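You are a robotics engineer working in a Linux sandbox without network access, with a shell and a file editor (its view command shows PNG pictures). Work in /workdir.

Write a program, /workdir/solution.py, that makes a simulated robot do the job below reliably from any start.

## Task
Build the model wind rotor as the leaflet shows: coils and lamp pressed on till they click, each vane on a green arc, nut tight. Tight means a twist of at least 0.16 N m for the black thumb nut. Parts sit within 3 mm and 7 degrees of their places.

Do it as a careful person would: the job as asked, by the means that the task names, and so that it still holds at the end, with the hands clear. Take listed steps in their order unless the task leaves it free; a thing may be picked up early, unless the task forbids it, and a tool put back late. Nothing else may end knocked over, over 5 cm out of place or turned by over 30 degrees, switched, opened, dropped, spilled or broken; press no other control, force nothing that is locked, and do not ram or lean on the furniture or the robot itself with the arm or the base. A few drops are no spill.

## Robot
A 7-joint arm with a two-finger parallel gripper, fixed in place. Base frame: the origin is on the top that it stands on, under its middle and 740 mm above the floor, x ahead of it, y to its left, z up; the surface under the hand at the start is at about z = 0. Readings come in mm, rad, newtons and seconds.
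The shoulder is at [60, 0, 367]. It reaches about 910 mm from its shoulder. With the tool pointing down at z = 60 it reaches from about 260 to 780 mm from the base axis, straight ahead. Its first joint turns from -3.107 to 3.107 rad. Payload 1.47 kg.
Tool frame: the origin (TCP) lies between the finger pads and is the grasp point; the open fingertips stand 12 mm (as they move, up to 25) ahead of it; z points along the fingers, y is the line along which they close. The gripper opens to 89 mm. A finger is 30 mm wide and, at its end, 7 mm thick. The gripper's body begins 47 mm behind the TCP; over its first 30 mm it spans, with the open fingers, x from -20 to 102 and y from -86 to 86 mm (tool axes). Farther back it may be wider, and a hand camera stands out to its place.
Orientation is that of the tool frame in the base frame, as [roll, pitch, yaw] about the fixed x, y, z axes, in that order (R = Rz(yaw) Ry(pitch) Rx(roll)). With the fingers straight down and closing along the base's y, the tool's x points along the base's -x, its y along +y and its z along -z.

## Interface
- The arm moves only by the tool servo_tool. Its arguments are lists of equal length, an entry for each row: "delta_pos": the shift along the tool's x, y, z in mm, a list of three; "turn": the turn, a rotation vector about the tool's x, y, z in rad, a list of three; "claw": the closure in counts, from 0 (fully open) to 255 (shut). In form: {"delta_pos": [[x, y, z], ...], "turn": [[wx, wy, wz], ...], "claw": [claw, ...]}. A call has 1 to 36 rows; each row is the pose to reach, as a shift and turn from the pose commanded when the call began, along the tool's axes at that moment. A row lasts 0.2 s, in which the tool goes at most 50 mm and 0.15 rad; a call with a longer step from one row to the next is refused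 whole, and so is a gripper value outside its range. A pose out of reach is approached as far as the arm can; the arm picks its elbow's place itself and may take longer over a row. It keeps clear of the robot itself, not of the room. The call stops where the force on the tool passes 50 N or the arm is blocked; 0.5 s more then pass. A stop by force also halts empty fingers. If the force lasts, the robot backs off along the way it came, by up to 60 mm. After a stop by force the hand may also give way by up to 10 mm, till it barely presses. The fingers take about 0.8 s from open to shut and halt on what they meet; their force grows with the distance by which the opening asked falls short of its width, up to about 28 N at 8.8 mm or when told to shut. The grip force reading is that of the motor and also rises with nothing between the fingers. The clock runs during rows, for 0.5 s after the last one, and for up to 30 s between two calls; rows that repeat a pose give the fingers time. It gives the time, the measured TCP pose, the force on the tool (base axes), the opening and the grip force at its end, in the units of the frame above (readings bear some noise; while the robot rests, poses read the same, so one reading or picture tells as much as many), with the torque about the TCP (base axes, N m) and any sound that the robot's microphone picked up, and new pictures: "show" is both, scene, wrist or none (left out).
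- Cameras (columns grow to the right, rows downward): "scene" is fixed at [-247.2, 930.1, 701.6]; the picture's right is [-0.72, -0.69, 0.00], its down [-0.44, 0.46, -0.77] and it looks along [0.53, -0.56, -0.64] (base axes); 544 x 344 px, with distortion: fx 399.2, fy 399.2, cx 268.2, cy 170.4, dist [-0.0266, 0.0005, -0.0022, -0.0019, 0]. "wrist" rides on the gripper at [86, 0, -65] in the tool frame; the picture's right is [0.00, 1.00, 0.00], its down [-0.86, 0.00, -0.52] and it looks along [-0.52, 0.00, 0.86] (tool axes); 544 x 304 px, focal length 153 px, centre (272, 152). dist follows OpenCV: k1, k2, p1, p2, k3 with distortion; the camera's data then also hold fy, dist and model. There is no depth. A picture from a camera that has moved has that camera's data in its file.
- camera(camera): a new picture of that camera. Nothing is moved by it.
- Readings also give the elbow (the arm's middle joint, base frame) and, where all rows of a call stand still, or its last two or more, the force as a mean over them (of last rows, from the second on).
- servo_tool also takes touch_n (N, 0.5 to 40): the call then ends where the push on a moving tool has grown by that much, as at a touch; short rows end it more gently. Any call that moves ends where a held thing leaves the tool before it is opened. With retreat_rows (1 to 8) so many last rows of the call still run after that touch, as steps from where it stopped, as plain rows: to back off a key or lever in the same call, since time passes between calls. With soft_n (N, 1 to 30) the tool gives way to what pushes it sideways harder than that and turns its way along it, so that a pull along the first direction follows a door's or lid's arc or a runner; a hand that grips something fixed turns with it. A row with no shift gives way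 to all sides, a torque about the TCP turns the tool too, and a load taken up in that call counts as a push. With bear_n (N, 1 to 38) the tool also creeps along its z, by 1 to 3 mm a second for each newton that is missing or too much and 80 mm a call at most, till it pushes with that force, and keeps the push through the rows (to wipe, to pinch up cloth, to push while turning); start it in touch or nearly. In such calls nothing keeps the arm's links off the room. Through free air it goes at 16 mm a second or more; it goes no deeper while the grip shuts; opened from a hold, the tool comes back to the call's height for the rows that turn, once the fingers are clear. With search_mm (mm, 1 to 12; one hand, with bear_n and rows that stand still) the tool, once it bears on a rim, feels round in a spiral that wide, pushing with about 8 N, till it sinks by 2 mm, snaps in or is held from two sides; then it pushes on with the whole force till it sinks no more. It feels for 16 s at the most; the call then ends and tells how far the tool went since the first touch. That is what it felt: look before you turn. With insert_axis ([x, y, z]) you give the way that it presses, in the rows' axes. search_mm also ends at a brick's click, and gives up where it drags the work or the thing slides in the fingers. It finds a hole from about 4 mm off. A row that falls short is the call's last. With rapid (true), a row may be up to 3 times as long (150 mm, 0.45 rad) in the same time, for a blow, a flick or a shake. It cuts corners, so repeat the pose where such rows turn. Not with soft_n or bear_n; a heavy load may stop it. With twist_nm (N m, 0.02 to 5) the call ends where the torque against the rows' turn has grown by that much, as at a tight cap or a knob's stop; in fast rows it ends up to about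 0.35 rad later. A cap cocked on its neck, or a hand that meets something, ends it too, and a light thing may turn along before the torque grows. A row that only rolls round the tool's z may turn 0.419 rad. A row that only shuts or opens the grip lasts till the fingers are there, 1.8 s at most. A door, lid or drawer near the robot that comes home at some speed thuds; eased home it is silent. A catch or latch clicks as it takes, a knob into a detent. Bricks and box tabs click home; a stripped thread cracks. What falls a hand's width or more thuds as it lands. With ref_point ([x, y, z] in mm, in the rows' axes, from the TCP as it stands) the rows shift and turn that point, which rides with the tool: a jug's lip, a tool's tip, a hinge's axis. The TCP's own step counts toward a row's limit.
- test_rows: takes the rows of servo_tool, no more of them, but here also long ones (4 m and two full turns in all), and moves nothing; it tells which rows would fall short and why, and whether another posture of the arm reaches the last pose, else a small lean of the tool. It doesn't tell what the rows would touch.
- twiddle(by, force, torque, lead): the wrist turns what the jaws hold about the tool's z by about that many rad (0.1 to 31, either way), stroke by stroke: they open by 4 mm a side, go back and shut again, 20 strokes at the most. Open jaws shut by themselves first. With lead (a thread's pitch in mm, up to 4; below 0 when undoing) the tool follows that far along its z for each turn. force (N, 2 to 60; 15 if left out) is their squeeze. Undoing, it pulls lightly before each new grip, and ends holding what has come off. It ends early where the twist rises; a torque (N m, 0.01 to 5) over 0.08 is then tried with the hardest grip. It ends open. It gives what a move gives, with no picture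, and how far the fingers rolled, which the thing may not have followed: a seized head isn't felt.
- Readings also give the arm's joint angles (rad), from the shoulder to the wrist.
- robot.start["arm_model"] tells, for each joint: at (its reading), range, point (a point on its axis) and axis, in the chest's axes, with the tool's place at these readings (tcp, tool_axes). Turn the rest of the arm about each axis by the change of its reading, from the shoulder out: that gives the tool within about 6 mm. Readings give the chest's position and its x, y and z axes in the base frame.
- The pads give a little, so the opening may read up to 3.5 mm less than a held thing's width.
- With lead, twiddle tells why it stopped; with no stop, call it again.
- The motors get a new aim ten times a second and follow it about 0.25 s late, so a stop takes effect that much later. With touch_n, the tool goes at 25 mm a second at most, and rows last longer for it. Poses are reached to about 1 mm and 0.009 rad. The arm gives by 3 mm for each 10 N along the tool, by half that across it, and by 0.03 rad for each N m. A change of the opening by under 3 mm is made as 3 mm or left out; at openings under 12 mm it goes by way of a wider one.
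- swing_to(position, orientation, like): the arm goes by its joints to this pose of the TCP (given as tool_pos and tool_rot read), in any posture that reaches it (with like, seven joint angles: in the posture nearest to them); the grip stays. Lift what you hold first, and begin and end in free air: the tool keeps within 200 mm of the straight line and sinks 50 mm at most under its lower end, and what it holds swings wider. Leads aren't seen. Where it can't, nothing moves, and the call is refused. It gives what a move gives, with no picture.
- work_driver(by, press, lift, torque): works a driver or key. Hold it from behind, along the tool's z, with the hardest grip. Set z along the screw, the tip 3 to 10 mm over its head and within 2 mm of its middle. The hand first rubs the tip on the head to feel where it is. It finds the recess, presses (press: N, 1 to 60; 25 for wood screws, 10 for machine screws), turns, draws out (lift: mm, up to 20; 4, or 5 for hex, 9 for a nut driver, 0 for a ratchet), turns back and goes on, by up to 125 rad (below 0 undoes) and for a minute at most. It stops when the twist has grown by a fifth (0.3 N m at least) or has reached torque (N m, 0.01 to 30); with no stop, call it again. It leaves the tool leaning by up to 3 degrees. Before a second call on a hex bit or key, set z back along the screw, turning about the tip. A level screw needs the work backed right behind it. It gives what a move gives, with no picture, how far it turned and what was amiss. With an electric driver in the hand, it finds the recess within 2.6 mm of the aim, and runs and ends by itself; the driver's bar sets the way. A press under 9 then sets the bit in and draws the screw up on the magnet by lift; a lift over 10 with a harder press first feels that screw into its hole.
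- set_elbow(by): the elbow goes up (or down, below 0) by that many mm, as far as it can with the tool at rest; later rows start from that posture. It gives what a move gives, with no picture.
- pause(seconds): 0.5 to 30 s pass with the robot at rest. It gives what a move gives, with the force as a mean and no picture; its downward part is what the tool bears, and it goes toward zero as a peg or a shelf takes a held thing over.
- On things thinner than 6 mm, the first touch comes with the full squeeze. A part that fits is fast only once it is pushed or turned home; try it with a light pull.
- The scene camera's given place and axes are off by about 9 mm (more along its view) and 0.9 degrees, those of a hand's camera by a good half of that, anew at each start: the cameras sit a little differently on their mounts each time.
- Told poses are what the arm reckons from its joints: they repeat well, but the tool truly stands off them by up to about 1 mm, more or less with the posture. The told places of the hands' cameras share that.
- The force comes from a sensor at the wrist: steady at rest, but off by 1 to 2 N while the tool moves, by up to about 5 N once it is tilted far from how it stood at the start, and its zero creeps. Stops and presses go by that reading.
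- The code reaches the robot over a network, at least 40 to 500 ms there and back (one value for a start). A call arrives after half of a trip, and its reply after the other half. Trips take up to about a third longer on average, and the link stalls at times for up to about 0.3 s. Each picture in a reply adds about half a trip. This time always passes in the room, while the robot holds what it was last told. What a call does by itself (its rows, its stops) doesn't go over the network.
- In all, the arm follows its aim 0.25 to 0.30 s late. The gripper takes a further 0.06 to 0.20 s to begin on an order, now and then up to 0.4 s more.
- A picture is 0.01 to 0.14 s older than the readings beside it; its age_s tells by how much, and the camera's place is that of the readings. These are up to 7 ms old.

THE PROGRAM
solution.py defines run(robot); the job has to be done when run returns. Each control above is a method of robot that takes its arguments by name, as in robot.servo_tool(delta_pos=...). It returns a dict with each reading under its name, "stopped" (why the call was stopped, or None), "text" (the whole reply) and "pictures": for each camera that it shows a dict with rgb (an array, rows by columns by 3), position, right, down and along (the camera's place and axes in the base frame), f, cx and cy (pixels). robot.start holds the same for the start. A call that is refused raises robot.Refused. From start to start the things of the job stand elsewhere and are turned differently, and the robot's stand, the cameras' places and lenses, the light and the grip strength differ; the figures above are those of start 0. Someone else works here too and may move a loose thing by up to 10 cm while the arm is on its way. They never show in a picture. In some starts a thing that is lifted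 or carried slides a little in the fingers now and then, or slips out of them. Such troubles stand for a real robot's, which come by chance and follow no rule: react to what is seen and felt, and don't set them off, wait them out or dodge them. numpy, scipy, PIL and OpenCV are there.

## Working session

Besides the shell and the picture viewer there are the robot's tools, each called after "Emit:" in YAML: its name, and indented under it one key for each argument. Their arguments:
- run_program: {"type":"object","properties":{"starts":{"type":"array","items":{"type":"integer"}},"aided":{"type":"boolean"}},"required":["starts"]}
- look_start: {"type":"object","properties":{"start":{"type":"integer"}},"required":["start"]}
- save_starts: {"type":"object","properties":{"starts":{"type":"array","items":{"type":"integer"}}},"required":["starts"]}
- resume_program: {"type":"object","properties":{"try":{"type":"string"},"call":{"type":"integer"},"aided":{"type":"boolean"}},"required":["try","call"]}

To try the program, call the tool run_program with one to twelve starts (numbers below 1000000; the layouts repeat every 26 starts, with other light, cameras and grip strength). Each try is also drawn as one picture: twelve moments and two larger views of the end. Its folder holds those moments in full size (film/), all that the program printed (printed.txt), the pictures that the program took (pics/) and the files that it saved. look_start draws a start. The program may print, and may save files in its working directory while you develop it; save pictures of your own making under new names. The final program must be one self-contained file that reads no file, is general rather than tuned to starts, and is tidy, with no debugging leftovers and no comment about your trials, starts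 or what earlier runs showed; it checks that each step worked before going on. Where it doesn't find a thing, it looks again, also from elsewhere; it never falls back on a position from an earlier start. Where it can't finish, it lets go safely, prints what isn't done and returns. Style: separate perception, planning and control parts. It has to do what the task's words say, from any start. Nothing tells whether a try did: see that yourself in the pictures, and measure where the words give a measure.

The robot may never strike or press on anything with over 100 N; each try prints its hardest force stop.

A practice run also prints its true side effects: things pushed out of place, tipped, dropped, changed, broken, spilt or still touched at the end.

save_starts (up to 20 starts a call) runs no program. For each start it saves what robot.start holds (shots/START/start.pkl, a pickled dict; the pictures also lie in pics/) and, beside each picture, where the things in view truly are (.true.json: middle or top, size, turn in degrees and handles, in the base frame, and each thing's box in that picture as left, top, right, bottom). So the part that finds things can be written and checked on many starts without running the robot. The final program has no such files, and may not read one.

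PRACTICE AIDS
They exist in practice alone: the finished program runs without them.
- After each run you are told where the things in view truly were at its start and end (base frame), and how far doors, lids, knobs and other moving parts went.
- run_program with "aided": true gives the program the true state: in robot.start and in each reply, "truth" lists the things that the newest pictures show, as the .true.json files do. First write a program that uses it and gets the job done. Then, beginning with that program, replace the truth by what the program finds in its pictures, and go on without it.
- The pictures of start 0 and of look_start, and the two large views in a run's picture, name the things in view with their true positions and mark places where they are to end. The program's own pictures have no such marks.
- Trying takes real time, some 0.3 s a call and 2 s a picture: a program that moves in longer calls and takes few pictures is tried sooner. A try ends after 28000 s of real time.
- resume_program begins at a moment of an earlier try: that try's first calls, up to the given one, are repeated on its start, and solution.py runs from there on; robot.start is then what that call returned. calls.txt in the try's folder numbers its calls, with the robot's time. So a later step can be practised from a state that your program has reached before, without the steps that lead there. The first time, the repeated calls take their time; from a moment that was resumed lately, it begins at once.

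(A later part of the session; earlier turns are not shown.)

```bash
cd /workdir && cat src/e_control.py src/e_worker.py
```

```text
# ======================================================================================
# Control
# ======================================================================================

class Setback(Exception):
    """A step did not work as planned."""


class Surprise(Setback):
    """A thing has slipped or moved, through no fault of the plan."""


class Arm:
    """Turns poses in the base frame into the robot's rows, and keeps its latest readings."""

    def __init__(self, robot):
        self.robot, self.claw, self.clicks, self.holds, self.trail = robot, 0, 0, 0, []
        self.read(robot.start)

    def read(self, reply):
        self.aim = self.pose = make_pose(reply["tool_pos"], Rotation.from_euler("xyz", reply["tool_rot"]).as_matrix())
        self.force, self.torque = np.array(reply["ft_force"], float), np.array(reply["torque"], float)
        self.opening, self.joints, self.reply = reply["opening"], np.array(reply["joint angles"]), reply
        self.trail.append(self.pose)
        self.listen(reply)
        DBG.reply(reply)  #DBG
        if self.holds and (self.opening < self.holds / 2 or "left the tool" in reply["text"]):
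            self.holds = 0
            raise Surprise("a part slipped out of the fingers")

    def listen(self, reply):
        self.clicks += sum(row.count("snap") for row in reply.get("text", "").splitlines() if row.startswith("heard"))

    def act(self, control, **arguments):
        self.read(getattr(self.robot, control)(**arguments))

    def rows(self, poses):
        local = [inverse(self.aim) @ pose for pose in poses]
        return dict(delta_pos=[place_of(pose).tolist() for pose in local], turn=[rotvec(pose).tolist() for pose in local],
                    claw=[self.claw] * len(poses))

    def reaches(self, poses):
        reply = self.robot.test_rows(**self.rows(poses[::-1][::1 + len(poses) // 36][::-1]))
        if "would fall short" in reply: DBG.say(reply["would fall short"][:200], posture(poses[-1]))  #DBG
        return "would fall short" not in reply

    def send(self, poses, **options):
        """Makes one call and tells whether its rows ran to their end."""
        self.act("servo_tool", **self.rows(poses), **options)
        done = not self.reply["stopped"] and "out of reach" not in self.reply["text"]
        if done and "bear_n" not in options:
            self.aim = blend(poses[-1], self.pose, 0.2 if norm(self.force) < 4 else 0)
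        return done

    def follow(self, poses, speed=200.0, **options):
        """Goes through the poses and tells whether the tool got to the last."""
        rows = []
        for pose in poses:
            last = rows[-1] if rows else self.aim
            if pose is poses[-1] or max(np.divide(difference(last, pose), (1.5, 0.01))) > 1:
                rows += steps(last, pose, speed * 0.2, 0.12)
        while rows:
            count = len(list(itertools.takewhile(lambda row: difference(self.aim, row)[1] < 2.2, rows[:36])))
            if not self.send(rows[:count], **options):
                return False
            rows = rows[count:]
        return True

    def move(self, pose, speed=100.0):
        if not self.follow([pose], speed):
            raise Setback("the arm was stopped on its way")

    def feel(self, pose, force=4.0, speed=25.0, **options):
        """Moves slowly, ending at a touch; tells whether the tool got there untouched."""
        return self.follow([pose], speed, touch_n=force, **options)

    def search(self, force, radius):
        """Bears down and feels round for a hole."""
        self.send([self.aim] * 2, bear_n=force, search_mm=radius, insert_axis=(-self.aim[2, :3]).tolist())

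    def roll(self, angle, **options):
        """Turns the tool about its own axis."""
        self.send([self.aim @ spin(EZ * part) for part in np.linspace(0, angle, 2 + int(abs(angle) / 0.2))[1:]], **options)

    def trim(self, pose):
        """Takes out what the tool stands off the pose, in free air."""
        for _ in range(3):
            if max(np.divide(difference(self.pose, pose), (0.55, 0.006))) > 1:
                self.aim = blend(self.aim, self.pose, 0.7)
                self.feel(pose, 6)

    def open_to(self, opening):
        claw = int(np.clip(round(255 * (1 - opening / 90)), 0, 255))
        if claw != self.claw:
            self.claw = claw
            self.send([self.aim])

    def swing(self, pose):
        angles = Rotation.from_matrix(pose[:3, :3]).as_euler("xyz")
        self.act("swing_to", position=place_of(pose).tolist(), orientation=angles.tolist(), like=posture(pose).tolist())
        if self.reply["stopped"]:
            raise Setback("the arm was stopped on its way")
        if abs(self.joints - posture(pose)).max() > .5: DBG.say('POSTURE', self.joints, posture(pose), place_of(pose))  #DBG
        self.aim, self.trail = pose, [pose]

    def cross(self, poses):
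        """Goes along the poses by the joints, which keeps the elbow up; tells whether the arm could."""
        for piece in np.array_split(poses, 1 + len(poses) // 14):
            try:
                self.swing(piece[-1])
            except self.robot.Refused as why:
                DBG.say('swing refused', why, self.joints, posture(piece[-1]))  #DBG
                if not self.reaches(list(piece)):
                    return False
                if not self.follow(list(piece)):
                    raise Setback("the arm was stopped on its way")
        return True

    def picture(self):
        reply = self.robot.camera(camera="wrist")
        self.listen(reply)
        DBG.picture(self, reply)  #DBG
        return reply["pictures"]["wrist"]


LOOKALIKES = (COIL, NUT), (LAMP, BEARING)
VANE_PROBES = [flat_pose((x, y, 0), twist * DEG) for x, y, twist in sorted(
    itertools.product((0, 1.5, -1.5), (0, 1.5, -1.5, 3, -3), (0, 4, -4, 8, -8)), key=lambda off: norm(np.divide(off, (0.6, 1.1, 3.3))))[:17]]
PLATE_PROBES = [spin(EZ * twist * DEG) for twist in (0, 1.2, -1.2, 2.4, -2.4, 3.6, -3.6)]


class Worker:
    """The skills that the job is made of: going, looking, taking and putting."""

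    def __init__(self, robot):
        self.arm, self.scene = Arm(robot), Scene()
        self.load = self.errand = None  # what the hand holds, posed in the tool's frame, and the goal it was taken for
        self.last_seen = {}
        self.camera = Camera(robot.start["pictures"]["wrist"], self.arm.pose) if not DBG.resume else None

    # ---- going

    def glide(self, goal):
        """Goes straight to the pose, feeling its way where the room is tight."""
        arm = self.arm
        way = steps(arm.aim, goal, 15, 0.1) if max(np.divide(difference(arm.aim, goal), (1, 0.01))) > 1 else []
        for roomy, poses in itertools.groupby(way, lambda pose: self.scene.is_free([pose], arm.opening, self.load, 14)):
            *_, last = poses
            if not (arm.follow([last], 120) if roomy else arm.feel(last, 7)):
                DBG.say('STOPPED', roomy, place_of(arm.pose), arm.pose[:3, 0], arm.pose[:3, 2], place_of(goal), arm.force, DBG.nearest(self.scene, arm.pose, arm.opening, self.load))  #DBG
                raise Setback("the arm was stopped on its way")

    def go(self, goal):
        """Goes to the pose, and tells whether there was a way."""
        arm = self.arm
        shift, turn = difference(arm.aim, goal)
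        way = steps(arm.aim, goal, 15, 0.1)
        if shift < 100 and turn < 0.7 and self.scene.is_free(way, arm.opening, self.load, 6) and arm.reaches(way):
            self.glide(goal)
            return True
        route = self.scene.route(arm.aim, goal, arm.opening, self.load)
        if route is None:
            DBG.say('no route', place_of(goal), DBG.why(self.scene, arm.aim, goal, arm.opening, self.load))  #DBG
            return False
        way_out, legs, (corner, _) = route
        for pose in way_out:
            self.glide(pose)
        if not all(arm.cross(leg) for leg in legs) or not arm.reaches([corner, goal]):
            return False
        self.glide(corner)
        self.glide(goal)
        return True

    def back_off(self):
        """Goes back the way the tool came, till it has some room."""
        arm = self.arm
        for pose in [shifted(arm.pose, EZ * 12)] + arm.trail[::-1] + [make_pose(at_height(place_of(arm.trail[0]), CEILING), arm.trail[0])]:
            if pose[2, 3] > arm.pose[2, 3] - 1:
                arm.feel(pose, 12)
                if self.scene.is_free([arm.pose], arm.opening, self.load, 6):
                    return

    # ---- looking

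    def view(self):
        return View(self.camera, self.arm.picture(), self.arm.opening)

    def look(self, point, height, count, offset=45):
        """Views of the point from different sides."""
        views = []
        for least in [80 * DEG] * count + [25 * DEG] * count:
            for pose in viewpoints(point, height, offset, self.arm.joints) if len(views) < count else ():
                if (all(difference(pose, view.tool)[1] > least for view in views)
                        and self.scene.is_free([pose], self.arm.opening, self.load, ROUTE_MARGIN + 2) and self.go(pose)):
                    views.append(self.view())
                    break
        if not views and point[2] + height < 270:
            return self.look(point, height + 50, count, offset)
        if not views:
            raise Setback("there is no place to look from")
        return views

    def sweep(self):
        """Views of the whole table from high up."""
        arm, views = self.arm, []
        side, here = math.copysign(math.pi / 2, -arm.joints[6]), azimuth(place_of(arm.pose) - SHOULDER)

        def post(angle):
            return tool_down(at_height(SHOULDER + heading(angle) * (420 if angle > 1.4 else 380), 290), angle + side)

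        if arm.pose[2, 3] > 250 and not self.scene.all(BASE):
            arm.cross([post(here)])
        for angle in np.arange(100, -126, -25)[::1 if here > -0.2 else -1] * DEG:
            if self.go(post(angle)):
                views.append(self.view())
        return views

    def forget(self, thing):
        self.scene.things.remove(thing)
        self.last_seen[thing.shape] = thing.middle

    def inspect(self, thing):
        """Looks closely at a loose thing, corrects what is known of it, and tells whether it is what it seemed."""
        scene, supposed = self.scene, thing.shape
        DBG.tag = 'inspect'  #DBG
        views, others = self.look(thing.top - EZ * 6, 60, 2), scene.screens(thing)
        for board in scene.all(VANE_BOARD, DISC_BOARD):
            if thing.gap(board, 30) < 30:
                self.refit(board, board, views)
        shapes = next((pair for pair in LOOKALIKES if supposed in pair and thing.upright), [supposed])
        score, seen = max((close_fit(shape, thing, views, others) for shape in shapes), key=lambda found: found[0])
        DBG.say('inspect', thing.shape.name, '->', seen.shape.name, score, seen.middle, seen.middle - thing.middle, 'level' if seen.level else '', DBG.error(seen))  #DBG
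        DBG.note(thing=seen.pose, shape=seen.shape.name)  #DBG
        if score < 0.33 or norm(seen.middle - thing.middle) > 40:
            self.forget(thing)
            return False
        if seen.shape is not supposed and len(scene.all(seen.shape)) == 1:
            for other in scene.loose(seen.shape):
                other.shape, other.views = supposed, []
        thing.shape, thing.pose, thing.views = seen.shape, seen.pose, views
        scene.rest(thing)
        self.check_round(thing.middle, 90, views, thing)
        return seen.shape is supposed

    def check_round(self, point, radius, views, spared=None):
        """Corrects the poses of the loose parts and the vanes round a point, and finds vanes that have moved."""
        scene = self.scene
        for thing in scene.loose(*GRIPS) + scene.built(VANE):
            others = scene.screens(thing)
            clear = [view for view in views if view.shows(thing.points, others).mean() > 0.6]
            if clear and thing is not spared and apart(thing.middle, point) < radius:
                score, seen = settle(thing.shape, [thing.pose], clear, FLAT if thing.level else FREE, others)
                if score < .5 or norm(seen.middle - thing.middle) > 3: DBG.say('round', thing.shape.name, len(clear), score, seen.middle - thing.middle, DBG.error(seen))  #DBG
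                thing.views = []
                if score < 0.25 or thing.shape is VANE and (score < 0.4 or norm(seen.middle - thing.middle) > 7) and not thing.carrier:
                    self.forget(thing)
                elif len(clear) > 1 and score > 0.45 and not thing.carrier:
                    thing.pose = seen.pose
                    scene.rest(thing)
        take_stock(views, scene, 4 * [VANE])

    def refit(self, thing, mark, views):
        """Follows a thing that may have been nudged, by the edges of a mark that moves with it."""
        others = self.scene.screens(thing) + [Thing(self.load.shape, view.tool @ self.load.pose) for view in views if self.load]
        seen = Thing(mark.shape, mark.pose)
        fit([seen], views, FLAT * [0.2, 0.2, 1, 1, 1, 0.02 if mark.shape is VANE_HOLES else 0.2], (6, 4, 3, 2, 1.5), others)
        score = credit(seen, views, others)
        DBG.say('refit', mark.shape.name, credit(mark, views, others), score, seen.middle - mark.middle, wrap(yaw_of(seen.pose) - yaw_of(mark.pose)) / DEG, DBG.error(seen))  #DBG
        if score > max(0.45, credit(mark, views, others) + 0.04 * min(3, norm(seen.middle - mark.middle))):
            self.scene.shift(thing, seen.pose @ inverse(mark.pose))

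    # ---- taking and putting

    def take(self, grasp, goal):
        """Takes a thing up, and tells whether the arm could get there."""
        arm, thing, grip, others = self.arm, grasp.thing, grasp.grip, self.scene.screens(grasp.thing)
        arm.open_to(grasp.opening)
        if not self.go(grasp.above(45)) or not arm.reaches([grasp.pose]):
            return False
        DBG.tag = 'pre'  #DBG
        view = self.view()
        fit([thing], thing.views + [view], FLAT if thing.level else FREE, (3, 2, 1.5), others)
        DBG.say('pre', agreement(thing, view, others), DBG.error(thing), arm.joints, 'cost', grasp.cost, grip.cost)  #DBG
        DBG.note(thing=thing.pose, shape=thing.shape.name)  #DBG
        if agreement(thing, view, others) < 0.2 < view.shows(thing.points, others).mean() - 0.3:
            raise Surprise(f"the {thing.shape.name} is no longer where it was")
        pose = grasp.pose
        arm.trim(grasp.above(40))
        if not (arm.feel(grasp.above(4), 3) and arm.feel(grasp.above(0 if thing.upright else -2), 3, 8)):
            DBG.say('touched', place_of(arm.pose) - place_of(pose), arm.force)  #DBG
            if arm.pose[2, 3] - pose[2, 3] > 3.5:
                raise Setback(f"the fingers met something on their way to the {thing.shape.name}")
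            arm.move(shifted(arm.pose, EZ * 0.7))
        off = inverse(arm.pose) @ pose
        arm.open_to(0)
        DBG.say('gripped', arm.opening, place_of(off), arm.force)  #DBG
        if not -4.5 < arm.opening - grip.width < 2.5:
            arm.open_to(max(grasp.opening, arm.opening + PLAY))
            raise Setback(f"the fingers missed the {thing.shape.name}")
        self.scene.things.remove(thing)
        self.load = Thing(thing.shape, make_pose(place_of(off) * [1, 0, 1], rotation(rotvec(off) * EY)) @ inverse(grip.pose))
        self.errand, arm.holds = goal, grip.width
        self.lift()
        return True

    def lift(self):
        """Raises the load till it is clear of what it lay on or sat round."""
        arm = self.arm
        ends = column(arm.aim, range(25, 200, 10))
        end = next((pose for pose in ends if self.scene.room(Thing(self.load.shape, pose @ self.load.pose), 4) >= 4), ends[0])
        if not arm.feel(end, 15):
            raise Setback(f"the {self.load.shape.name} didn't come up")

    def check_load(self, view):
        """Corrects the load's pose if the view shows that it has slid in the fingers."""
        held = Thing(self.load.shape, view.tool @ self.load.pose)
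        self.load.pose = inverse(view.tool) @ held_pose(held, view, self.scene.screens(held))

    def bring(self, goal):
        """Carries the load to just above where it meets the goal, and returns the pose at which it is to end."""
        arm, anchor = self.arm, goal.anchor
        for _, seat in itertools.islice(goal.ranked(self.scene, self.load, arm.holds + PLAY), 6):
            end = anchor.pose @ seat @ inverse(self.load.pose)
            if self.go(shifted(end, EZ * (goal.rise + 10))):
                DBG.tag = 'over'  #DBG
                view = self.view()
                self.check_load(view)
                if anchor.shape.edges:
                    self.refit(anchor, Thing(VANE_HOLES, anchor.pose @ seat) if anchor.shape is VANE_BOARD else anchor, [view])
                descent = column(anchor.pose @ seat @ inverse(self.load.pose), np.linspace(goal.rise, goal.drop, 6))
                if self.scene.is_free(descent, arm.opening, None, 0.1) and arm.reaches(descent):
                    self.hover(anchor.pose @ seat, goal.rise + 4)
                    return anchor.pose @ seat
                DBG.say('descent not free', [DBG.nearest(self.scene, p, arm.opening) for p in descent])  #DBG
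        raise Setback(f"there is no way to the {self.load.shape.name}'s place")

    def hover(self, target, height):
        self.arm.trim(shifted(target, EZ * height) @ inverse(self.load.pose))

    def height_over(self, target):
        return (self.arm.pose @ self.load.pose)[2, 3] - target[2, 3]

    def sink(self, target, height, force):
        """Lowers the load to that high above the target, and tells whether it got there untouched."""
        arm = self.arm
        free = arm.feel(shifted(arm.aim, EZ * (height - self.height_over(target))), force)
        DBG.say('sink', height, free, place_of(arm.pose @ self.load.pose) - place_of(target), arm.force)  #DBG
        return free

    def enter(self, target, height, leeway, twists=(0, 0)):
        """Lowers the load to that height, give or take the leeway; where it is held up, feels for the way."""
        for twist in twists:
            if twist:
                self.hover(target @ spin(EZ * twist * DEG), self.height_over(target) + 3)
            self.sink(target, height - 1.5, 3)
            if self.height_over(target) > height + leeway:
                self.arm.search(6, 4)
                DBG.say('search', place_of(self.arm.pose @ self.load.pose) - place_of(target), self.arm.force)  #DBG
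            if self.height_over(target) <= height + leeway:
                return
        raise Setback(f"the {self.load.shape.name} didn't go on")

    def plug(self, target, offsets):
        """Sets the load down at one offset from the target after another, and tells whether the pins went home."""
        def probe(offset):
            if heights:
                self.arm.feel(shifted(self.arm.aim, EZ * (PIN_LENGTH + 2)), 8)
                self.hover(target @ offset, self.height_over(target))
            for force in 3, 7:
                if self.height_over(target) > 1.2:
                    self.sink(target, -2, force)
            return self.height_over(target)

        heights = []
        for offset in offsets:
            heights.append(probe(offset))
            home = max(2.4, np.median(heights) - 3.8 if len(heights) > 2 else 0)
            if heights[-1] < home or min(heights) < home and probe(offsets[np.argmin(heights)]) < home:
                return True
        return False

    def release(self, pose, ease=0.8):
        """Lets go of the load, which is to come to rest at this pose, and rises clear of it."""
        arm, thing = self.arm, Thing(self.load.shape, pose)
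        arm.send([shifted(arm.pose, EZ * ease)])
        opening, arm.holds, self.load = arm.holds + PLAY, 0, None
        self.scene.things.append(thing)
        arm.open_to(opening)
        self.rise_from(thing)
        return thing

    def rise_from(self, thing):
        arm = self.arm
        tips = carry(arm.pose, [(x, 0, finger_tip(arm.opening)) for x in (15, -15)])[:, 2].min()
        if not arm.feel(shifted(arm.aim, EZ * max(10, thing.top[2] - tips + 10)), 7):
            raise Setback("the fingers caught on something")

    def put(self, goal):
        """Puts the load on one of the goal's seats, and returns it as a thing of the scene."""
        def astray():
            return at_height(place_of(self.arm.pose @ self.load.pose) - place_of(target), 0)

        target, shape = self.bring(goal), self.load.shape
        if goal.anchor is self.scene.table:
            self.sink(target, -8, 3)
        elif shape is WHITE_PLATE:
            self.enter(target, 25, 8)
            self.hover(target, self.height_over(target))
            self.enter(target, 0, 6, (0, 1.5, -1.5, 3, -3))
        elif shape is GREEN_PLATE:
            self.enter(target, PIN_LENGTH + 6, 4)
            if not self.plug(shifted(target, astray()), PLATE_PROBES):
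                raise Setback("the green plate didn't go on the vanes' pins")
        elif shape is not VANE:
            self.enter(target, goal.drop, 2.7 if goal.rise < 20 else 7)
        elif not self.plug(target, VANE_PROBES):
            self.hover(target, PIN_LENGTH + 3)
            self.enter(target, 0, 2.7, [0])
            if goal.anchor.shape is VANE_BOARD:
                self.scene.drag(goal.anchor, astray())
                target = shifted(target, astray())
        return self.release(target)

    def press(self, thing):
        """Presses the thing down with shut fingers till it clicks."""
        arm, top = self.arm, shifted(thing.pose, EZ * (thing.shape.height + 2))
        poses = [(finger.cost, top @ turn @ finger.pose) for finger in PRESSING for turn in turns(24)]
        options = best_first(poses, lambda pose: 0.3 * difference(arm.pose, pose)[1] + effort(self.scene, column(pose, (-3, 15)), 0, [thing]))
        arm.open_to(0)
        for pose in itertools.islice(options, 6):
            if self.go(shifted(pose, EZ * 8)) and arm.reaches([shifted(pose, -EZ * 15)]):
                break
        else:
            raise Setback(f"there is no way to press the {thing.shape.name}")
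        arm.trim(shifted(pose, EZ * 4))
        rest = arm.force
        arm.feel(shifted(pose, -EZ * 5), 3)
        while not arm.clicks and arm.force[2] - rest[2] < 42 and arm.pose[2, 3] > pose[2, 3] - 6:
            sideways = 0.7 * (place_of(pose) - place_of(arm.pose)) + 0.1 * (arm.force - rest)
            if not arm.send([shifted(arm.aim, at_height(sideways, -1.5))]):
                break
        DBG.say('press', place_of(arm.pose) - place_of(pose), arm.force - rest, pose[2, 2])  #DBG
        arm.move(shifted(pose, EZ * 15), 50)
        if not arm.clicks:
            raise Setback(f"the {thing.shape.name} didn't click")
```

```bash
cd /workdir && cat src/f_task.py; cat build.sh dev/say.sh dev/ed.py dev/lib.py
```

```text
# ======================================================================================
# The job
# ======================================================================================

FURNITURE = [VANE_BOARD, DISC_BOARD, BASE]
KIT = [GREEN_PLATE, WHITE_PLATE, DISC, LAMP, BEARING, NUT, COLLAR, TUBE] + 4 * [VANE, COIL]
SEATS = {BEARING: 22, DISC: 43, WHITE_PLATE: 51, TUBE: 71, GREEN_PLATE: 143, COLLAR: 161, NUT: 170}
ORDER = [LAMP, COIL, BEARING, DISC, WHITE_PLATE, TUBE, VANE, GREEN_PLATE, COLLAR, NUT]
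ATTEMPTS = 12
THREAD_START, PITCH, NUT_STROKE, TWIST = 8, 1.25, 2.0, 0.23  # mm above the nut's seat, mm, rad, N m


class Job(Worker):
    """The leaflet's steps."""

    tight = False

    @property
    def base(self):
        return self.scene.all(BASE)[0]

    # ---- finding the parts

    def map_table(self, views, wanted):
        scene = Scene()
        take_stock(views, scene, FURNITURE)
        if len(scene.all(*FURNITURE)) < len(FURNITURE):
            raise Setback("the base and the boards weren't found")
        vane_board, disc_board = scene.all(VANE_BOARD) + scene.all(DISC_BOARD)
        if vane_board.pose[:3, 0] @ disc_board.pose[:3, 0] < 0:
            disc_board.pose = disc_board.pose @ spin(EZ * math.pi)
        leaflet = find_leaflet(views, scene)
        scene.things += [leaflet, Thing(BACKDROP, leaflet.pose)]
        take_stock(views, scene, wanted)
        self.scene = scene

    def survey(self):
        """Finds everything on the table, and how the camera truly sits on the hand."""
        DBG.tag = 'sweep'  #DBG
        views = [self.view()] + self.sweep()
        take_white(views, [self.scene.stand])
        self.map_table(views, [GREEN_PLATE, WHITE_PLATE])
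        marks, screens = self.scene.all(GREEN_PLATE, WHITE_PLATE, BASE), self.scene.all(STAND, LEAFLET)
        fit(marks, views, FLAT, (6, 5, 4, 3, 2), screens, calibrate=True)
        self.map_table(views, KIT)
        DBG.say('stock', self.camera.error, DBG.stock[-8:])  #DBG
        if not self.scene.all(GREEN_PLATE):
            raise Setback("the green plate wasn't found")
        DBG.tag = 'green'  #DBG
        plate = self.scene.all(GREEN_PLATE)[0]
        close = self.look(plate.top, 110, 1, -20) + self.look(plate.top, 50, 3)
        if not calibrate(plate, best_views(plate, views, screens, 5), close, self.scene.screens(plate)):
            raise Setback("the views of the green plate don't agree")
        DBG.tag = 'base'  #DBG
        self.map_table(views, KIT)
        close = self.look(at_height(self.base.middle, 80), 150, 3)
        fit([self.base], close, FLAT, (5, 4, 3, 2, 1.5), screens)
        face_base(self.base, close)
        for thing in self.scene.all(*KIT):
            self.scene.rest(thing)
        DBG.say('base', place_of(self.base.pose), yaw_of(self.base.pose) / DEG, credit(self.base, close), DBG.error(self.base))  #DBG
        if not any(self.inspect(tube) for tube in self.scene.all(TUBE)):
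            self.last_seen[TUBE] = self.scene.all(DISC_BOARD)[0].middle
            self.locate(TUBE, self.on_shaft(TUBE))

    def locate(self, shape, goal):
        """Looks for a missing part: where it was last seen, over the whole table, and closely round the furniture."""
        places = [self.last_seen[shape]] if shape in self.last_seen else []
        refuted = []
        for place in places + [None] + [thing.middle for thing in self.scene.all(*FURNITURE)]:
            if len(self.scene.all(shape)) + bool(self.load and self.load.shape is shape) >= KIT.count(shape):
                break
            DBG.tag = 'again'  #DBG
            views = self.sweep() if place is None else self.look(at_height(place, 10), 160, 3, 40)
            for thing in candidates(views, self.scene, shape, goal)[:3]:
                if sum(norm(thing.middle - point) < 12 for point in refuted) < 2:
                    self.scene.things.append(thing)
                    if self.inspect(thing):
                        return [thing]
                    refuted.append(thing.middle)
        return self.scene.loose(shape)

    def refresh(self, point):
        """Looks again at what is round a point, and corrects the scene."""
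        scene = self.scene
        DBG.tag = 'refresh'  #DBG
        views = self.look(at_height(point, 10), 160, 2, 40)
        for thing in scene.all(*FURNITURE) + scene.built(DISC, WHITE_PLATE):
            if apart(thing.middle, point) < 220:
                self.refit(thing, thing, views)
        if not self.load:
            self.check_round(point, 150, views)

    # ---- getting a part into the hand

    def pick(self, things, grips, goal, most_skew):
        """Takes whichever of the things is best brought to the goal, and tells whether one could be taken."""
        things = list(things)
        while things:
            options = grasps(self.scene, things, grips, goal, most_skew)
            best = next(options, None)
            if not best:
                return False
            thing = best.thing
            if not thing.views:
                if not self.inspect(thing):
                    self.locate(things[0].shape, goal)
                    raise Surprise("a part was not where it had been")
                continue
            same = (grasp for grasp in options if grasp.thing is thing)
            if any(self.take(grasp, goal) for grasp in itertools.chain([best], itertools.islice(same, 4))):
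                return True
            things.remove(thing)
        return False

    def fetch(self, shape, goal):
        """Takes up a part for the goal; if it can't be brought there as it lies, it is first stood up or moved."""
        for _ in range(6):
            if self.load and self.errand.anchor is goal.anchor:
                return
            if self.load:
                self.put(self.errand)
            things = self.scene.loose(shape) or self.locate(shape, goal)
            if not things:
                raise Setback(f"the {shape.name} wasn't found")
            if not (self.pick(things, GRIPS[shape], goal, 13) or self.pick_to_move(things)
                    or [self.inspect(thing) for thing in things if thing in self.scene.things and not thing.views]
                    or self.make_room(things)):
                break
        raise Setback(f"the {shape.name} can't be taken")

    def pick_to_move(self, things):
        return any(self.pick(*detour) for detour in detours(self.scene, things))

    def make_room(self, things):
        """Takes up a neighbour of the things to put it aside, and tells whether one could be taken."""
        gaps = {other: min(thing.gap(other, 70) for thing in things) for other in self.scene.loose(*KIT) if other not in things}
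        return any(self.pick_to_move([other]) for other in sorted(gaps, key=gaps.get) if gaps[other] < 70)

    def set_down(self):
        """Puts the load on a free place or, failing that, lets it go as low as it gets."""
        held = Thing(self.load.shape, self.arm.pose @ self.load.pose)
        for _, _, goal, _ in detours(self.scene, [held, Thing(held.shape, lying_poses(held.shape)[0])]):
            if any(goal.ranked(self.scene, self.load, self.arm.holds + PLAY)):
                return self.put(goal)
        spot = place_of(free_spots(self.scene, held.middle)[0])
        any(self.go(pose) for pose in itertools.islice(viewpoints(spot, 110, 0, self.arm.joints), 5))
        self.arm.feel(shifted(self.arm.aim, -EZ * self.arm.aim[2, 3]), 3)
        return self.release(self.arm.pose @ self.load.pose)

    def recover(self, setback, again):
        """Gets the hand free after a setback, and finds out how things stand."""
        arm, spot = self.arm, place_of(self.arm.pose)
        dropped = self.load if not arm.holds else None
        if dropped:
            self.load, self.last_seen[dropped.shape] = None, spot
            arm.open_to(GRIPS[dropped.shape][0].width + PLAY)
        elif not isinstance(setback, Surprise):
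            self.scene.mishaps.append(arm.pose)
        self.back_off()
        if self.load:
            self.check_load(self.view())
            if again:
                self.set_down()
        self.refresh(spot)
        if dropped:
            self.locate(dropped.shape, self.errand)

    # ---- the steps

    def clear_site(self):
        """Moves aside the parts that could no longer be taken once the rotor stands."""
        if self.load:
            self.set_down()
        for thing in self.scene.loose(TUBE, VANE, COLLAR, NUT):
            later = Scene()
            later.things = self.scene.all(TABLE, STAND, BACKDROP, *FURNITURE) + [Thing(ROTOR, self.base.pose)]
            if apart(thing.middle, self.base.middle) < 260 and thing in self.scene.things:
                if not any(any(grasps(later, *detour)) for detour in detours(later, [thing])) and self.pick_to_move([thing]):
                    self.put(self.errand)

    def install(self, shape, goal):
        """Brings a part to the goal, unless one has come down there already, and returns it."""
        for thing in self.scene.loose(shape) if not self.load else ():
            if goal.seat_of(thing) is not None and (thing.views or self.inspect(thing)) and goal.seat_of(thing) is not None:
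                return thing
        self.fetch(shape, goal)
        return self.put(goal)

    def goal_for(self, shape):
        if shape in (LAMP, COIL):
            return self.on_pin(([LAMP_PIN] + COIL_PINS)[len(self.scene.built(LAMP, COIL))])
        return self.on_arcs() if shape is VANE else self.on_shaft(shape)

    def on_pin(self, pin):
        return Goal(self.base, [make_pose(pin) @ turn for turn in turns(24)], PIN_TOP - BASE_TOP, 6)

    def on_shaft(self, shape):
        below = {WHITE_PLATE: DISC, GREEN_PLATE: WHITE_PLATE, COLLAR: GREEN_PLATE, NUT: GREEN_PLATE}.get(shape)
        anchor = self.scene.built(below)[0] if below else self.base
        seats = [make_pose(EZ * (SEATS[shape] - anchor.pose[2, 3])) @ turn for turn in turns(4 if shape in (WHITE_PLATE, GREEN_PLATE) else 24)]
        return Goal(anchor, seats, SHAFT_TOP - SEATS[shape], 15 if shape is BEARING else 0)

    def on_arcs(self):
        plate = self.scene.built(WHITE_PLATE)[0]
        seats = [turn @ make_pose((SLOT, 0, PLATE + VANE_END)) for turn in turns(4)]
        free = [seat for seat in seats if all(apart(place_of(plate.pose @ seat), vane.middle) > 20 for vane in self.scene.built(VANE))]
        return Goal(plate, free, PIN_LENGTH)

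    def clip_on(self, shape, goal):
        part = self.install(shape, goal)
        if not self.arm.clicks:
            self.press(part)
        part.carrier, self.arm.clicks = goal.anchor, 0

    def stack(self, shape, goal):
        """Puts a part on the rotor, and looks whether it has come to sit in its place."""
        part, scene = self.install(shape, goal), self.scene
        DBG.tag = 'review'  #DBG
        views, others = self.look(at_height(self.base.middle, 80), 140, 2), scene.screens(part)
        part.carrier = goal.anchor
        for thing in dict.fromkeys([self.base, goal.anchor]):
            self.refit(thing, thing, views)
        seen = Thing(shape, part.pose)
        fit([seen], views, [0.5, 0.5, 10, 1e-4, 1e-4, 0.5], (5, 4, 3, 2, 1.5), others)
        DBG.note(thing=seen.pose, shape=shape.name)  #DBG
        DBG.say('review', credit(seen, views, others), seen.middle - part.middle, wrap(yaw_of(seen.pose) - yaw_of(part.pose)) / DEG, DBG.error(part))  #DBG
        if credit(seen, views, others) < 0.3 or goal.seat_of(seen) is None:
            part.carrier, part.pose, part.views = None, seen.pose, []
            raise Setback(f"the {shape.name} doesn't sit in its place")
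        part.pose = make_pose(at_height(place_of(seen.pose), goal.seat_of(seen)[2, 3]), seen.pose)
        if shape is VANE:
            self.check_round(self.base.middle, 80, views, part)

    def start_nut(self, shape, goal):
        """Turns the nut onto its thread under a light press, and tries it with a light pull."""
        arm = self.arm
        self.fetch(shape, goal)
        target = self.bring(goal)
        for share in 0.5, 1:
            arm.roll(share * (-NUT_STROKE - arm.joints[6]))
        self.hover(make_pose(place_of(target), arm.pose @ self.load.pose), goal.rise + 4)
        self.enter(target, THREAD_START, 3.5)
        for _ in range(2):
            arm.roll(NUT_STROKE, bear_n=5, twist_nm=0.15)
        pose = arm.pose @ self.load.pose
        arm.feel(shifted(arm.pose, EZ * 5), 3, 8)
        DBG.say('started', place_of(pose) - place_of(target), self.height_over(target), arm.force, arm.joints[6])  #DBG
        if self.height_over(pose) > 2.5:
            raise Setback("the nut didn't take the thread")
        self.release(pose, 0).carrier = goal.anchor

    def tighten(self):
        """Spins the nut down till it takes the twist."""
        arm, nut, grip = self.arm, self.scene.built(NUT)[0], GRIPS[NUT][0]
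        arm.claw = None
        arm.open_to(grip.width + PLAY)
        options = sorted(all_grasps(nut, [grip], 0), key=lambda grasp: difference(arm.pose, grasp.pose)[1])
        grasp = next((grasp for grasp in options if posture(grasp.pose) is not None and self.go(grasp.above(25))), None)
        if not grasp or not arm.feel(grasp.pose, 3):
            raise Setback("the fingers didn't get round the nut")
        while not self.tight:
            way = nut.pose[2, 3] - SEATS[NUT] + 3
            if way < 0.3:
                raise Setback("the nut turns without getting tight")
            arm.act("twiddle", by=min(31, 2 * math.pi * way / PITCH), force=15, torque=TWIST, lead=PITCH)
            nut.pose = flat_pose(place_of(arm.pose @ inverse(grip.pose)))
            DBG.say('twiddled', place_of(nut.pose), arm.force, arm.opening)  #DBG
            self.tight = "torque asked" in (arm.reply["stopped"] or "") and nut.pose[2, 3] < SEATS[NUT] + 3
            if not self.tight and (arm.reply["stopped"] or arm.reply["fingers rolled"] < 1):
                raise Setback("the nut didn't run down its thread")
        self.rise_from(nut)

    def lacking(self):
        """The parts that are still to be built in, in the leaflet's order."""
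        return [shape for shape in ORDER for _ in range(KIT.count(shape) - len(self.scene.built(shape)))]

    def add_next(self):
        shape = self.lacking()[0]
        {LAMP: self.clip_on, COIL: self.clip_on, NUT: self.start_nut}.get(shape, self.stack)(shape, self.goal_for(shape))

    def build(self):
        if DBG.restore(self): self.survey = self.clear_site = lambda: 0  #DBG
        DBG.checkpoint(self, -1, 'survey')  #DBG
        self.persist(self.survey)
        DBG.checkpoint(self, 0, 'clear')  #DBG
        self.persist(self.clear_site)
        for _ in range(2 * len(KIT)):
            if self.lacking():
                DBG.checkpoint(self, 17 - len(self.lacking()), self.lacking()[0].name)  #DBG
                self.persist(self.add_next)
        if not self.lacking():
            self.persist(self.tighten)

    def withdraw(self):
        """Puts down what the hand still holds, and raises it."""
        if self.load:
            self.set_down()
        if not any(self.go(arm_chain(high_posture(self.arm.joints, radius))[1]) for radius in (300, 380, 460)):
            self.back_off()

    def persist(self, work):
        """Does a piece of work, and tries again after setbacks."""
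        setback, failures = None, 0
        for _ in range(ATTEMPTS):
            try:
                if setback and self.scene.all(BASE):
                    self.recover(setback, failures > 1)
                work()
                self.scene.mishaps.clear()
                return
            except (Setback, self.arm.robot.Refused) as error:
                DBG.say('SETBACK', error)  #DBG
                setback, failures = error, failures + 1 if self.arm.holds else 0
        raise Setback(setback)


def run(robot):
    job = Job(robot)
    for work in job.build, functools.partial(job.persist, job.withdraw):
        try:
            work()
        except Setback as setback:
            print("Giving up:", setback)
        finally: DBG.checkpoint(job, 17, 'end'); DBG.save()  #DBG
    lacking = ", ".join(shape.name for shape in job.lacking())
    print(f"Not built in: {lacking}." if lacking else "The rotor is built." if job.tight else "The nut isn't tight.")
#!/bin/bash
# build.sh : debug build;  build.sh RUN START STEP : resume build (prints the call number);  build.sh final
cd /workdir
L="src/a_geometry.py src/dbg.py $(ls src/[b-z]_*.py)"
if [ "$1" = final ]; then cat ${L/src\/dbg.py/} | grep -v '#DBG' | sed 's/ if not DBG.resume else None//' > solution.py
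else cat $L > solution.py
  if [ -n "$3" ]; then python3 dev/resume.py "$@"; fi
fi
python3 -c "import solution" && wc -l solution.py
#!/bin/bash
# say.sh run start [width]
grep -v -e 'refit base' -e 'refit vane board' -e 'refit disc board' -e "> \['hardest press[^,]*,[^,]*$" /workdir/runs/$(printf %03d $1)_start$2/say.txt | sed "s/, 'hardest press[^']*'//; s/; the commanded pose is now the measured one//; s/the tool went since the first touch/went/; s/, 'stopped in row 2: it sank and bears again, or is held from two sides'/ SANK/; s/np.float64//g; s/np.True_/U/g; s/np.False_/L/g; s/array//g; s/\.\([ ]\|\]\)/\1/g; s/\[ /[/g; s/^\([0-9]*\)\.[0-9]/\1/" | cut -c1-${3:-170}
def sub(f,pairs):
    s=open('/workdir/src/'+f).read()
    for a,b in pairs:
        if isinstance(a,tuple): i=s.index(a[0]); j=s.index(a[1],i) if a[1] else len(s); s=s[:i]+b+s[j:]
        else:
            assert a in s,(f,a); s=s.replace(a,b)
    open('/workdir/src/'+f,'w').write(s)
import pickle,sys,glob,time
sys.path.insert(0,'/workdir/dev')
_f=['a_geometry','dbg']+sorted(g[13:-3] for g in glob.glob('/workdir/src/[b-z]_*.py'))
for _n in _f: exec(compile(open(f'/workdir/src/{_n}.py').read(),f'/workdir/src/{_n}.py','exec'))
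def load(run,s): return pickle.load(open(f'/workdir/runs/{run:03d}_start{s}/log.pkl','rb'))
def sheet(ims,n,name='a'):
    ims=list(ims)
    while len(ims)%n: ims.append(ims[0]*0)
    cv2.imwrite(f'/workdir/v/{name}.png',np.vstack([np.hstack(ims[i:i+n]) for i in range(0,len(ims),n)])[...,::-1])
def swivel(q):
    e,w,T=arm_chain(q); a=unit(w-SHOULDER); up=unit(EZ-a*a[2]); e=e-SHOULDER
    return math.atan2(e@np.cross(a,up),e@up)
SETS=[(11,s) for s in (2,6,16,25)]+[(12,s) for s in (26,27,29,31,34,37,38,43)]
SH=dict(base=BASE,bearing=BEARING,magnet=DISC,white=WHITE_PLATE,green=GREEN_PLATE,tube=TUBE,collar=COLLAR,coil=COIL,nut=NUT,lamp=LAMP); SH['rotor vane']=VANE; SH['vane board']=VANE_BOARD
def shape_of(name):
    for k,s in SH.items():
        if k in name: return s
def getviews(run,s):
    L=load(run,s); cam=Camera(L[0],L[0]['pose']); V=[]
    for i,l in enumerate(L):
        v=View(cam,l,l['opening']); v.tag=l['tag']; v.truth=l['truth']; v.i=i; V.append(v)
    return cam,V
def truths(V):
    T={}
    for v in V:
        for t in v.truth or []: T.setdefault((t['name'],tuple(t['centre'])),t)
    return list(T.values())
def flat_thing(t): return Thing(shape_of(t['name']),flat_pose(at_height(t['centre'],t['foot_top_z'][0]),t['yaw']*DEG))
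def crop(v,thing,size=200,label='',dots=True,pad=5,others=(),gamma=.7):
    u=v.project(carry(thing.pose,thing.shape.points)); lo,hi=u.min(0).clip(0,544)-pad,u.max(0).clip(0,[544,304])+pad; c=(lo+hi)/2; s=size/(hi-lo).max()
    im=cv2.warpAffine(v.rgb,np.array([[s,0,size/2-s*c[0]],[0,s,size/2-s*c[1]]]),(size,size),flags=cv2.INTER_CUBIC)
    im=(255*(im.clip(0,255)/255.)**gamma).astype('u1')
    if dots:
        for p in v.project(v.outline(thing,others)[0]):
            x,y=np.round((p-c)*s+size/2).astype(int)
            if 0<=x<size and 0<=y<size: im[y:y+1+(size>250),x:x+1+(size>250)]=(255,0,255)
    cv2.putText(im,label,(2,12),0,.4,(255,255,0)); return im
NM={v.name:v for v in list(globals().values()) if isinstance(v,Shape)}
def worlds():
    W={s%26:[Thing(NM[n],p) for n,p in r[1]] for s,r in pickle.load(open('/workdir/dev/stock.pkl','rb')).items() if s!=25}
    for f in sorted(glob.glob('/workdir/runs/*/points.pkl')):
        P=pickle.load(open(f,'rb'))
        if 1 in P and len(P[1]['things'])>=21: W[int(f.split('start')[1].split('/')[0].split('_')[0])%26]=DBG.scene(P[1]).things
    return W
def points(run,s): return pickle.load(open(f'/workdir/runs/{run:03d}_start{s}/points.pkl','rb'))
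```

```bash
cd /workdir && dev/say.sh 20 15 150 | grep -n -e '=====' -e SETBACK | head -70; dev/say.sh 20 21 150 | grep -n -e '=====' -e SETBACK | head -70
```

```text
1:0 #-1 ===== -1 survey
6:116 #19 ===== 0 clear
7:116 #19 ===== 1 lamp
18:189 #23 ===== 2 coil
27:244 #29 ===== 3 coil
34:301 #31 ===== 4 coil
42:374 #35 ===== 5 coil
50:433 #39 ===== 6 bearing
60:499 #43 SETBACK the bearing didn't go on
67:573 #49 ===== 7 magnet disc
74:628 #55 ===== 8 white plate
86:699 #61 ===== 9 spacer tube
95:763 #65 ===== 10 vane
111:858 #75 ===== 11 vane
161:1060 #83 SETBACK the vane didn't go on
204:1200 #87 SETBACK the vane didn't go on
255:1385 #95 SETBACK the vane didn't go on
306:1578 #105 ===== 11 vane
355:1779 #113 SETBACK the vane didn't go on
364:1813 #119 SETBACK the vane doesn't sit in its place
382:1930 #131 SETBACK the vane doesn't sit in its place
392:2044 #154 SETBACK a part was not where it had been
400:2083 #159 SETBACK a part slipped out of the fingers
419:2194 #171 ===== 11 vane
477:2421 #179 SETBACK the vane didn't go on
520:2559 #183 SETBACK the vane didn't go on
561:2692 #185 SETBACK the vane didn't go on
602:2824 #187 SETBACK the vane didn't go on
643:2961 #189 SETBACK the vane didn't go on
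684:3093 #191 SETBACK the vane didn't go on
736:3280 #199 SETBACK the vane didn't go on
810:3534 #207 SETBACK the vane didn't go on
885:3788 #215 SETBACK the vane didn't go on
926:3918 #217 SETBACK the vane didn't go on
948:3978 #219 SETBACK row 1 steps farther than a row can; nothing moved
1020:4368 #246 SETBACK the vane can't be taken
1021:4368 #246 ===== 17 end
1024:4386 #247 ===== 17 end
1:0 #-1 ===== -1 survey
6:112 #19 ===== 0 clear
7:112 #19 ===== 1 lamp
16:181 #23 ===== 2 coil
24:253 #27 ===== 3 coil
33:318 #33 ===== 4 coil
40:367 #35 ===== 5 coil
48:434 #39 ===== 6 bearing
55:496 #45 ===== 7 magnet disc
65:559 #51 ===== 8 white plate
75:612 #57 ===== 9 spacer tube
84:673 #61 ===== 10 vane
99:762 #71 ===== 11 vane
114:849 #81 ===== 12 vane
165:1068 #91 SETBACK the vane didn't go on
181:1120 #97 SETBACK the vane doesn't sit in its place
235:1348 #107 SETBACK the vane didn't go on
249:1397 #113 SETBACK the vane doesn't sit in its place
308:1642 #123 SETBACK the vane didn't go on
351:1789 #127 SETBACK the vane didn't go on
390:1939 #137 SETBACK the vane doesn't sit in its place
398:2001 #146 SETBACK a part was not where it had been
406:2054 #151 SETBACK a part slipped out of the fingers
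424:2178 #163 ===== 11 vane
470:2388 #174 SETBACK a part was not where it had been
523:2615 #184 SETBACK the vane didn't go on
566:2764 #188 SETBACK the vane didn't go on
607:2914 #190 SETBACK the vane didn't go on
648:3063 #192 SETBACK the vane didn't go on
673:3145 #194 SETBACK a part slipped out of the fingers
722:3387 #204 SETBACK the vane didn't go on
765:3578 #208 SETBACK the vane didn't go on
825:3871 #216 SETBACK the vane didn't go on
847:3935 #218 SETBACK row 1 steps farther than a row can; nothing moved
869:3984 #220 SETBACK row 1 steps farther than a row can; nothing moved
875:4042 #230 SETBACK a part was not where it had been
876:4042 #230 ===== 17 end
877:4046 #230 ===== 17 end
```

```bash
cd /workdir; dev/say.sh 20 15 170 | sed -n '50,66p;95,135p;155,170p'
```

```text
433 #39 ===== 6 bearing
447 #41 inspect bearing -> bearing 0.73 [264.5 585 16.5] [-0.4 0.3 -0 ] level ERR[-0.5 0 -0.5] tilt 0
447 #41 round vane 1 0.91 [-0.4 0.3 -3.2] ERR[0.7 0.1 -0.3] yaw -0.2 tilt 90
452 #42 pre 0.53 ERR[-0.5 0.1 -0.5] tilt 0 [1.5 1 -0.2 1.2 -0.4 1.2 -1 ] cost 0.0 0.0
458 #42 gripped 21.2 [-0.2 -0.2 -0.3] [-0.6 -0.8 0.9]
467 #43 load [33, 33, 0, 0] [0 0 -0] [0 0 0] ERR[0.4 0.1 0.4] tilt 1
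473 #43 sink 13.5 False [-0 0.3 140.5] [0.1 0.7 0.3]
485 #43 search [0.2 0.7 84.8] [2.6 1.7 1.8]
487 #43 sink 13.5 False [0.2 0.8 82.3] [1.9 1.2 0.3]
499 #43 search [0 0.7 31.7] [2.4 1.9 2 ]
499 #43 SETBACK the bearing didn't go on
512 #44 load [29, 29, 0, 0] [-0 0 -0] [0 0 0] ERR[-0.1 0.4 1 ] tilt 3
538 #47 load [39, 39, 0, 0] [-0 -0 -0] [0 0 0] ERR[0.6 -0.2 0.5] tilt 3
542 #47 sink 13.5 False [0.2 0.6 148.6] [-0.3 -0.6 0.2]
555 #47 search [0.2 0.1 68.8] [-0.2 -0.7 0.5]
558 #47 sink 13.5 True [0.1 0.1 13.5] [-0.2 -0.7 0.4]
573 #49 review 0.74 [0.1 -0.1 4.2] -0.0 ERR[-0.7 -0 -0.5] tilt 0
763 #65 ===== 10 vane
774 #67 inspect vane -> vane 0.66 [337.2 601.4 14.7] [-0.9 -0.4 -4.2]  ERR[0.2 -0.6 -1.3] yaw -0.3 tilt 90
783 #68 pre 0.78 ERR[0.2 -0.2 -0.4] yaw 0.2 tilt 90 [1.4 1 -0 1.4 -1 1 2.1] cost 0.22 0.19
792 #68 gripped 43.5 [1.9 0.1 -1.4] [-0.6 -1 0.7]
802 #69 load [63, 63, 0, 0] [0 -0 0] [0 0 0] ERR[-0.4 -0.3 0.4] yaw 2.1 tilt 1
802 #69 refit holes 0.56 0.57 [-1.2 -0.1 0 ] -0.0 
806 #69 sink -2 False [0.2 0.3 -1.3] [-0.2 -0.9 1.4]
819 #71 inspect vane -> vane 0.66 [334.3 435.2 57.3] [-0 0.3 -0 ] level ERR[-0.7 0.2 0.3] yaw -1.2 tilt 0
819 #71 round vane 2 0.81 [-0.6 -1.2 -2.7] ERR[-0.5 -1.3 -1.6] yaw 0.1 tilt 87
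825 #72 pre 0.38 ERR[-0.8 0.3 0.3] yaw -0.4 tilt 0 [1.1 0.5 -0.1 1.8 -0.1 1 -0.4] cost 0.0 0.0
833 #72 gripped 19.7 [0.5 -0.7 0.6] [-0.8 -0.6 1.3]
841 #73 load [67, 67, 0, 0] [0 -0 0] [0 0 0] ERR[0.1 -0.3 0.8] yaw 0.6 tilt 1
841 #73 refit white plate 0.51 0.58 [0.9 0.1 0 ] -0.75 ERR[0.6 -0.1 0 ] yaw -0.1 tilt 0
845 #73 sink -2 False [0.8 0.1 0.5] [-0.8 -1 2.5]
858 #75 refit white plate 0.47 0.49 [-0.7 0.1 0 ] 0.3 ERR[-0.6 -0 0 ] yaw 0.3 tilt 0
858 #75 review 0.61 [0.5 0.3 -0.8] -1.67 ERR[-0.7 0.4 0 ] yaw 0.0 tilt 0
858 #75 ===== 11 vane
867 #77 inspect vane -> vane 0.9 [360.3 367.2 19.5] [-0.2 1.5 -0.8]  ERR[-0.7 0.2 -0.5] yaw 0.3 tilt 87
874 #78 pre 0.83 ERR[-0.7 0.2 -0.5] yaw 0.3 tilt 87 [1.3 0.7 0 2.6 0.8 -0.8 -0.1] cost 0.61 0.5
882 #78 gripped 43.5 [1.2 0 -1.8] [-0.8 -1 0.8]
886 #78 swing refused it found no way there; nothing moved [1.4 0.2 -0.1 2.6 1.3 -0.6 -0.6] [1.1 0.5 0 2.1 1 0.2 -0.2]
895 #79 load [82, 82, 0, 0] [-0 -0 0] [0 0 0] ERR[0.3 -0.1 0.1] yaw 0.9 tilt 1
895 #79 refit holes 0.56 0.59 [-0.7 -0.4 -0 ] -0.01 
901 #79 sink -2 False [0 0 -0.2] [-0.7 -0.6 1.4]
914 #81 inspect vane -> vane 0.68 [344.6 435.5 57.3] [-0.2 0.2 -0 ] level ERR[0.6 -0.5 0.3] yaw 0.1 tilt 0
919 #82 pre 0.62 ERR[0.6 -0.6 0.3] yaw 0.1 tilt 0 [0.9 0.3 0.1 2.2 0.2 0.4 -0.8] cost 0.0 0.0
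927 #82 gripped 19.7 [0.2 0.3 -0.5] [-0.5 -0.9 1.1]
937 #83 load [42, 49, 0, 0] [2.2 -0 0.1] [-0 -4 -0] ERR[1.6 -2 1.6] yaw 0.0 tilt 0
937 #83 refit white plate 0.44 0.51 [-0.8 0.7 0 ] -0.64 ERR[-0.7 0.6 0 ] yaw -0.6 tilt 0
942 #83 sink -2 False [0.2 -0.5 5.6] [-0.4 -1.1 1.6]
943 #83 sink -2 False [0.9 -0.3 4.7] [-0.7 -1.3 2.3]
947 #83 sink -2 False [0.9 -0.3 4.6] [0.1 -0.9 1.6]
948 #83 sink -2 False [0.4 -0.2 4.6] [-0.7 -1.3 2.9]
952 #83 sink -2 False [1.3 -0.4 4.7] [0.2 -1 1.4]
953 #83 sink -2 False [0.7 -0.2 4.8] [-0.4 -1 1.8]
958 #83 sink -2 False [2.1 0.8 4.8] [-0.6 -1.2 2.1]
959 #83 sink -2 False [1.4 0.9 4.8] [-0.4 -1.3 1.7]
964 #83 sink -2 False [-1.1 -1.1 4.5] [-0.6 -1.1 2.1]
966 #83 sink -2 False [-0.4 -0.9 4.5] [-0.9 -1 3.1]
971 #83 sink -2 False [1.5 0.6 4.7] [-0.5 -1 2.1]
972 #83 sink -2 False [1.1 -0.1 4.6] [-0.9 -1.1 2.8]
1032 #83 sink -2 False [1.6 -1.8 4.6] [-0.7 -1.3 2.7]
1037 #83 sink -2 False [1.2 -0.7 4.7] [-0.6 -1.2 2.6]
1038 #83 sink -2 False [1.4 -1.1 4.4] [-0.4 -1.5 2.8]
1042 #83 sink -1.5 False [0.2 -0.1 4.5] [-0.4 -1.4 2.2]
1060 #83 > ['went: [0.2, -0.8, -0.4]']
1060 #83 search [1.2 -0.9 3.8] [-0.7 -1.2 7.8]
1060 #83 SETBACK the vane didn't go on
1061 #84 load [59, 59, 0, 0] [0 -0 0] [0 0 0] ERR[1.6 -1.6 0.8] yaw 0.5 tilt 4
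1067 #86 refit magnet disc 0.19 0.17 [1.5 1.5 -0 ] 1.63 ERR[1.1 -0.3 0 ] yaw -17.6 tilt 0
1067 #86 refit white plate 0.21 0.33 [0.8 0.7 0 ] 6.97 ERR[0.7 -0.2 0 ] yaw -13.6 tilt 0
1080 #87 load [54, 54, 0, 0] [0 -0 0] [0 0 0] ERR[-2.1 1.8 1.1] yaw 0.5 tilt 4
1080 #87 refit white plate 0.25 0.36 [-0.2 0.6 0 ] 7.48 ERR[-0.3 -0.3 0 ] yaw -13.1 tilt 0
1084 #87 sink -2 False [-0.2 0.6 4.4] [-0.5 -1.1 2.3]
1085 #87 sink -2 False [-0.1 0.7 4.3] [-0.3 -1.2 2.5]
1090 #87 sink -2 False [0.4 0.6 4.5] [-0.4 -1.1 1.3]
1091 #87 sink -2 False [0.2 0.6 4.4] [-0.6 -1.6 2.9]
```

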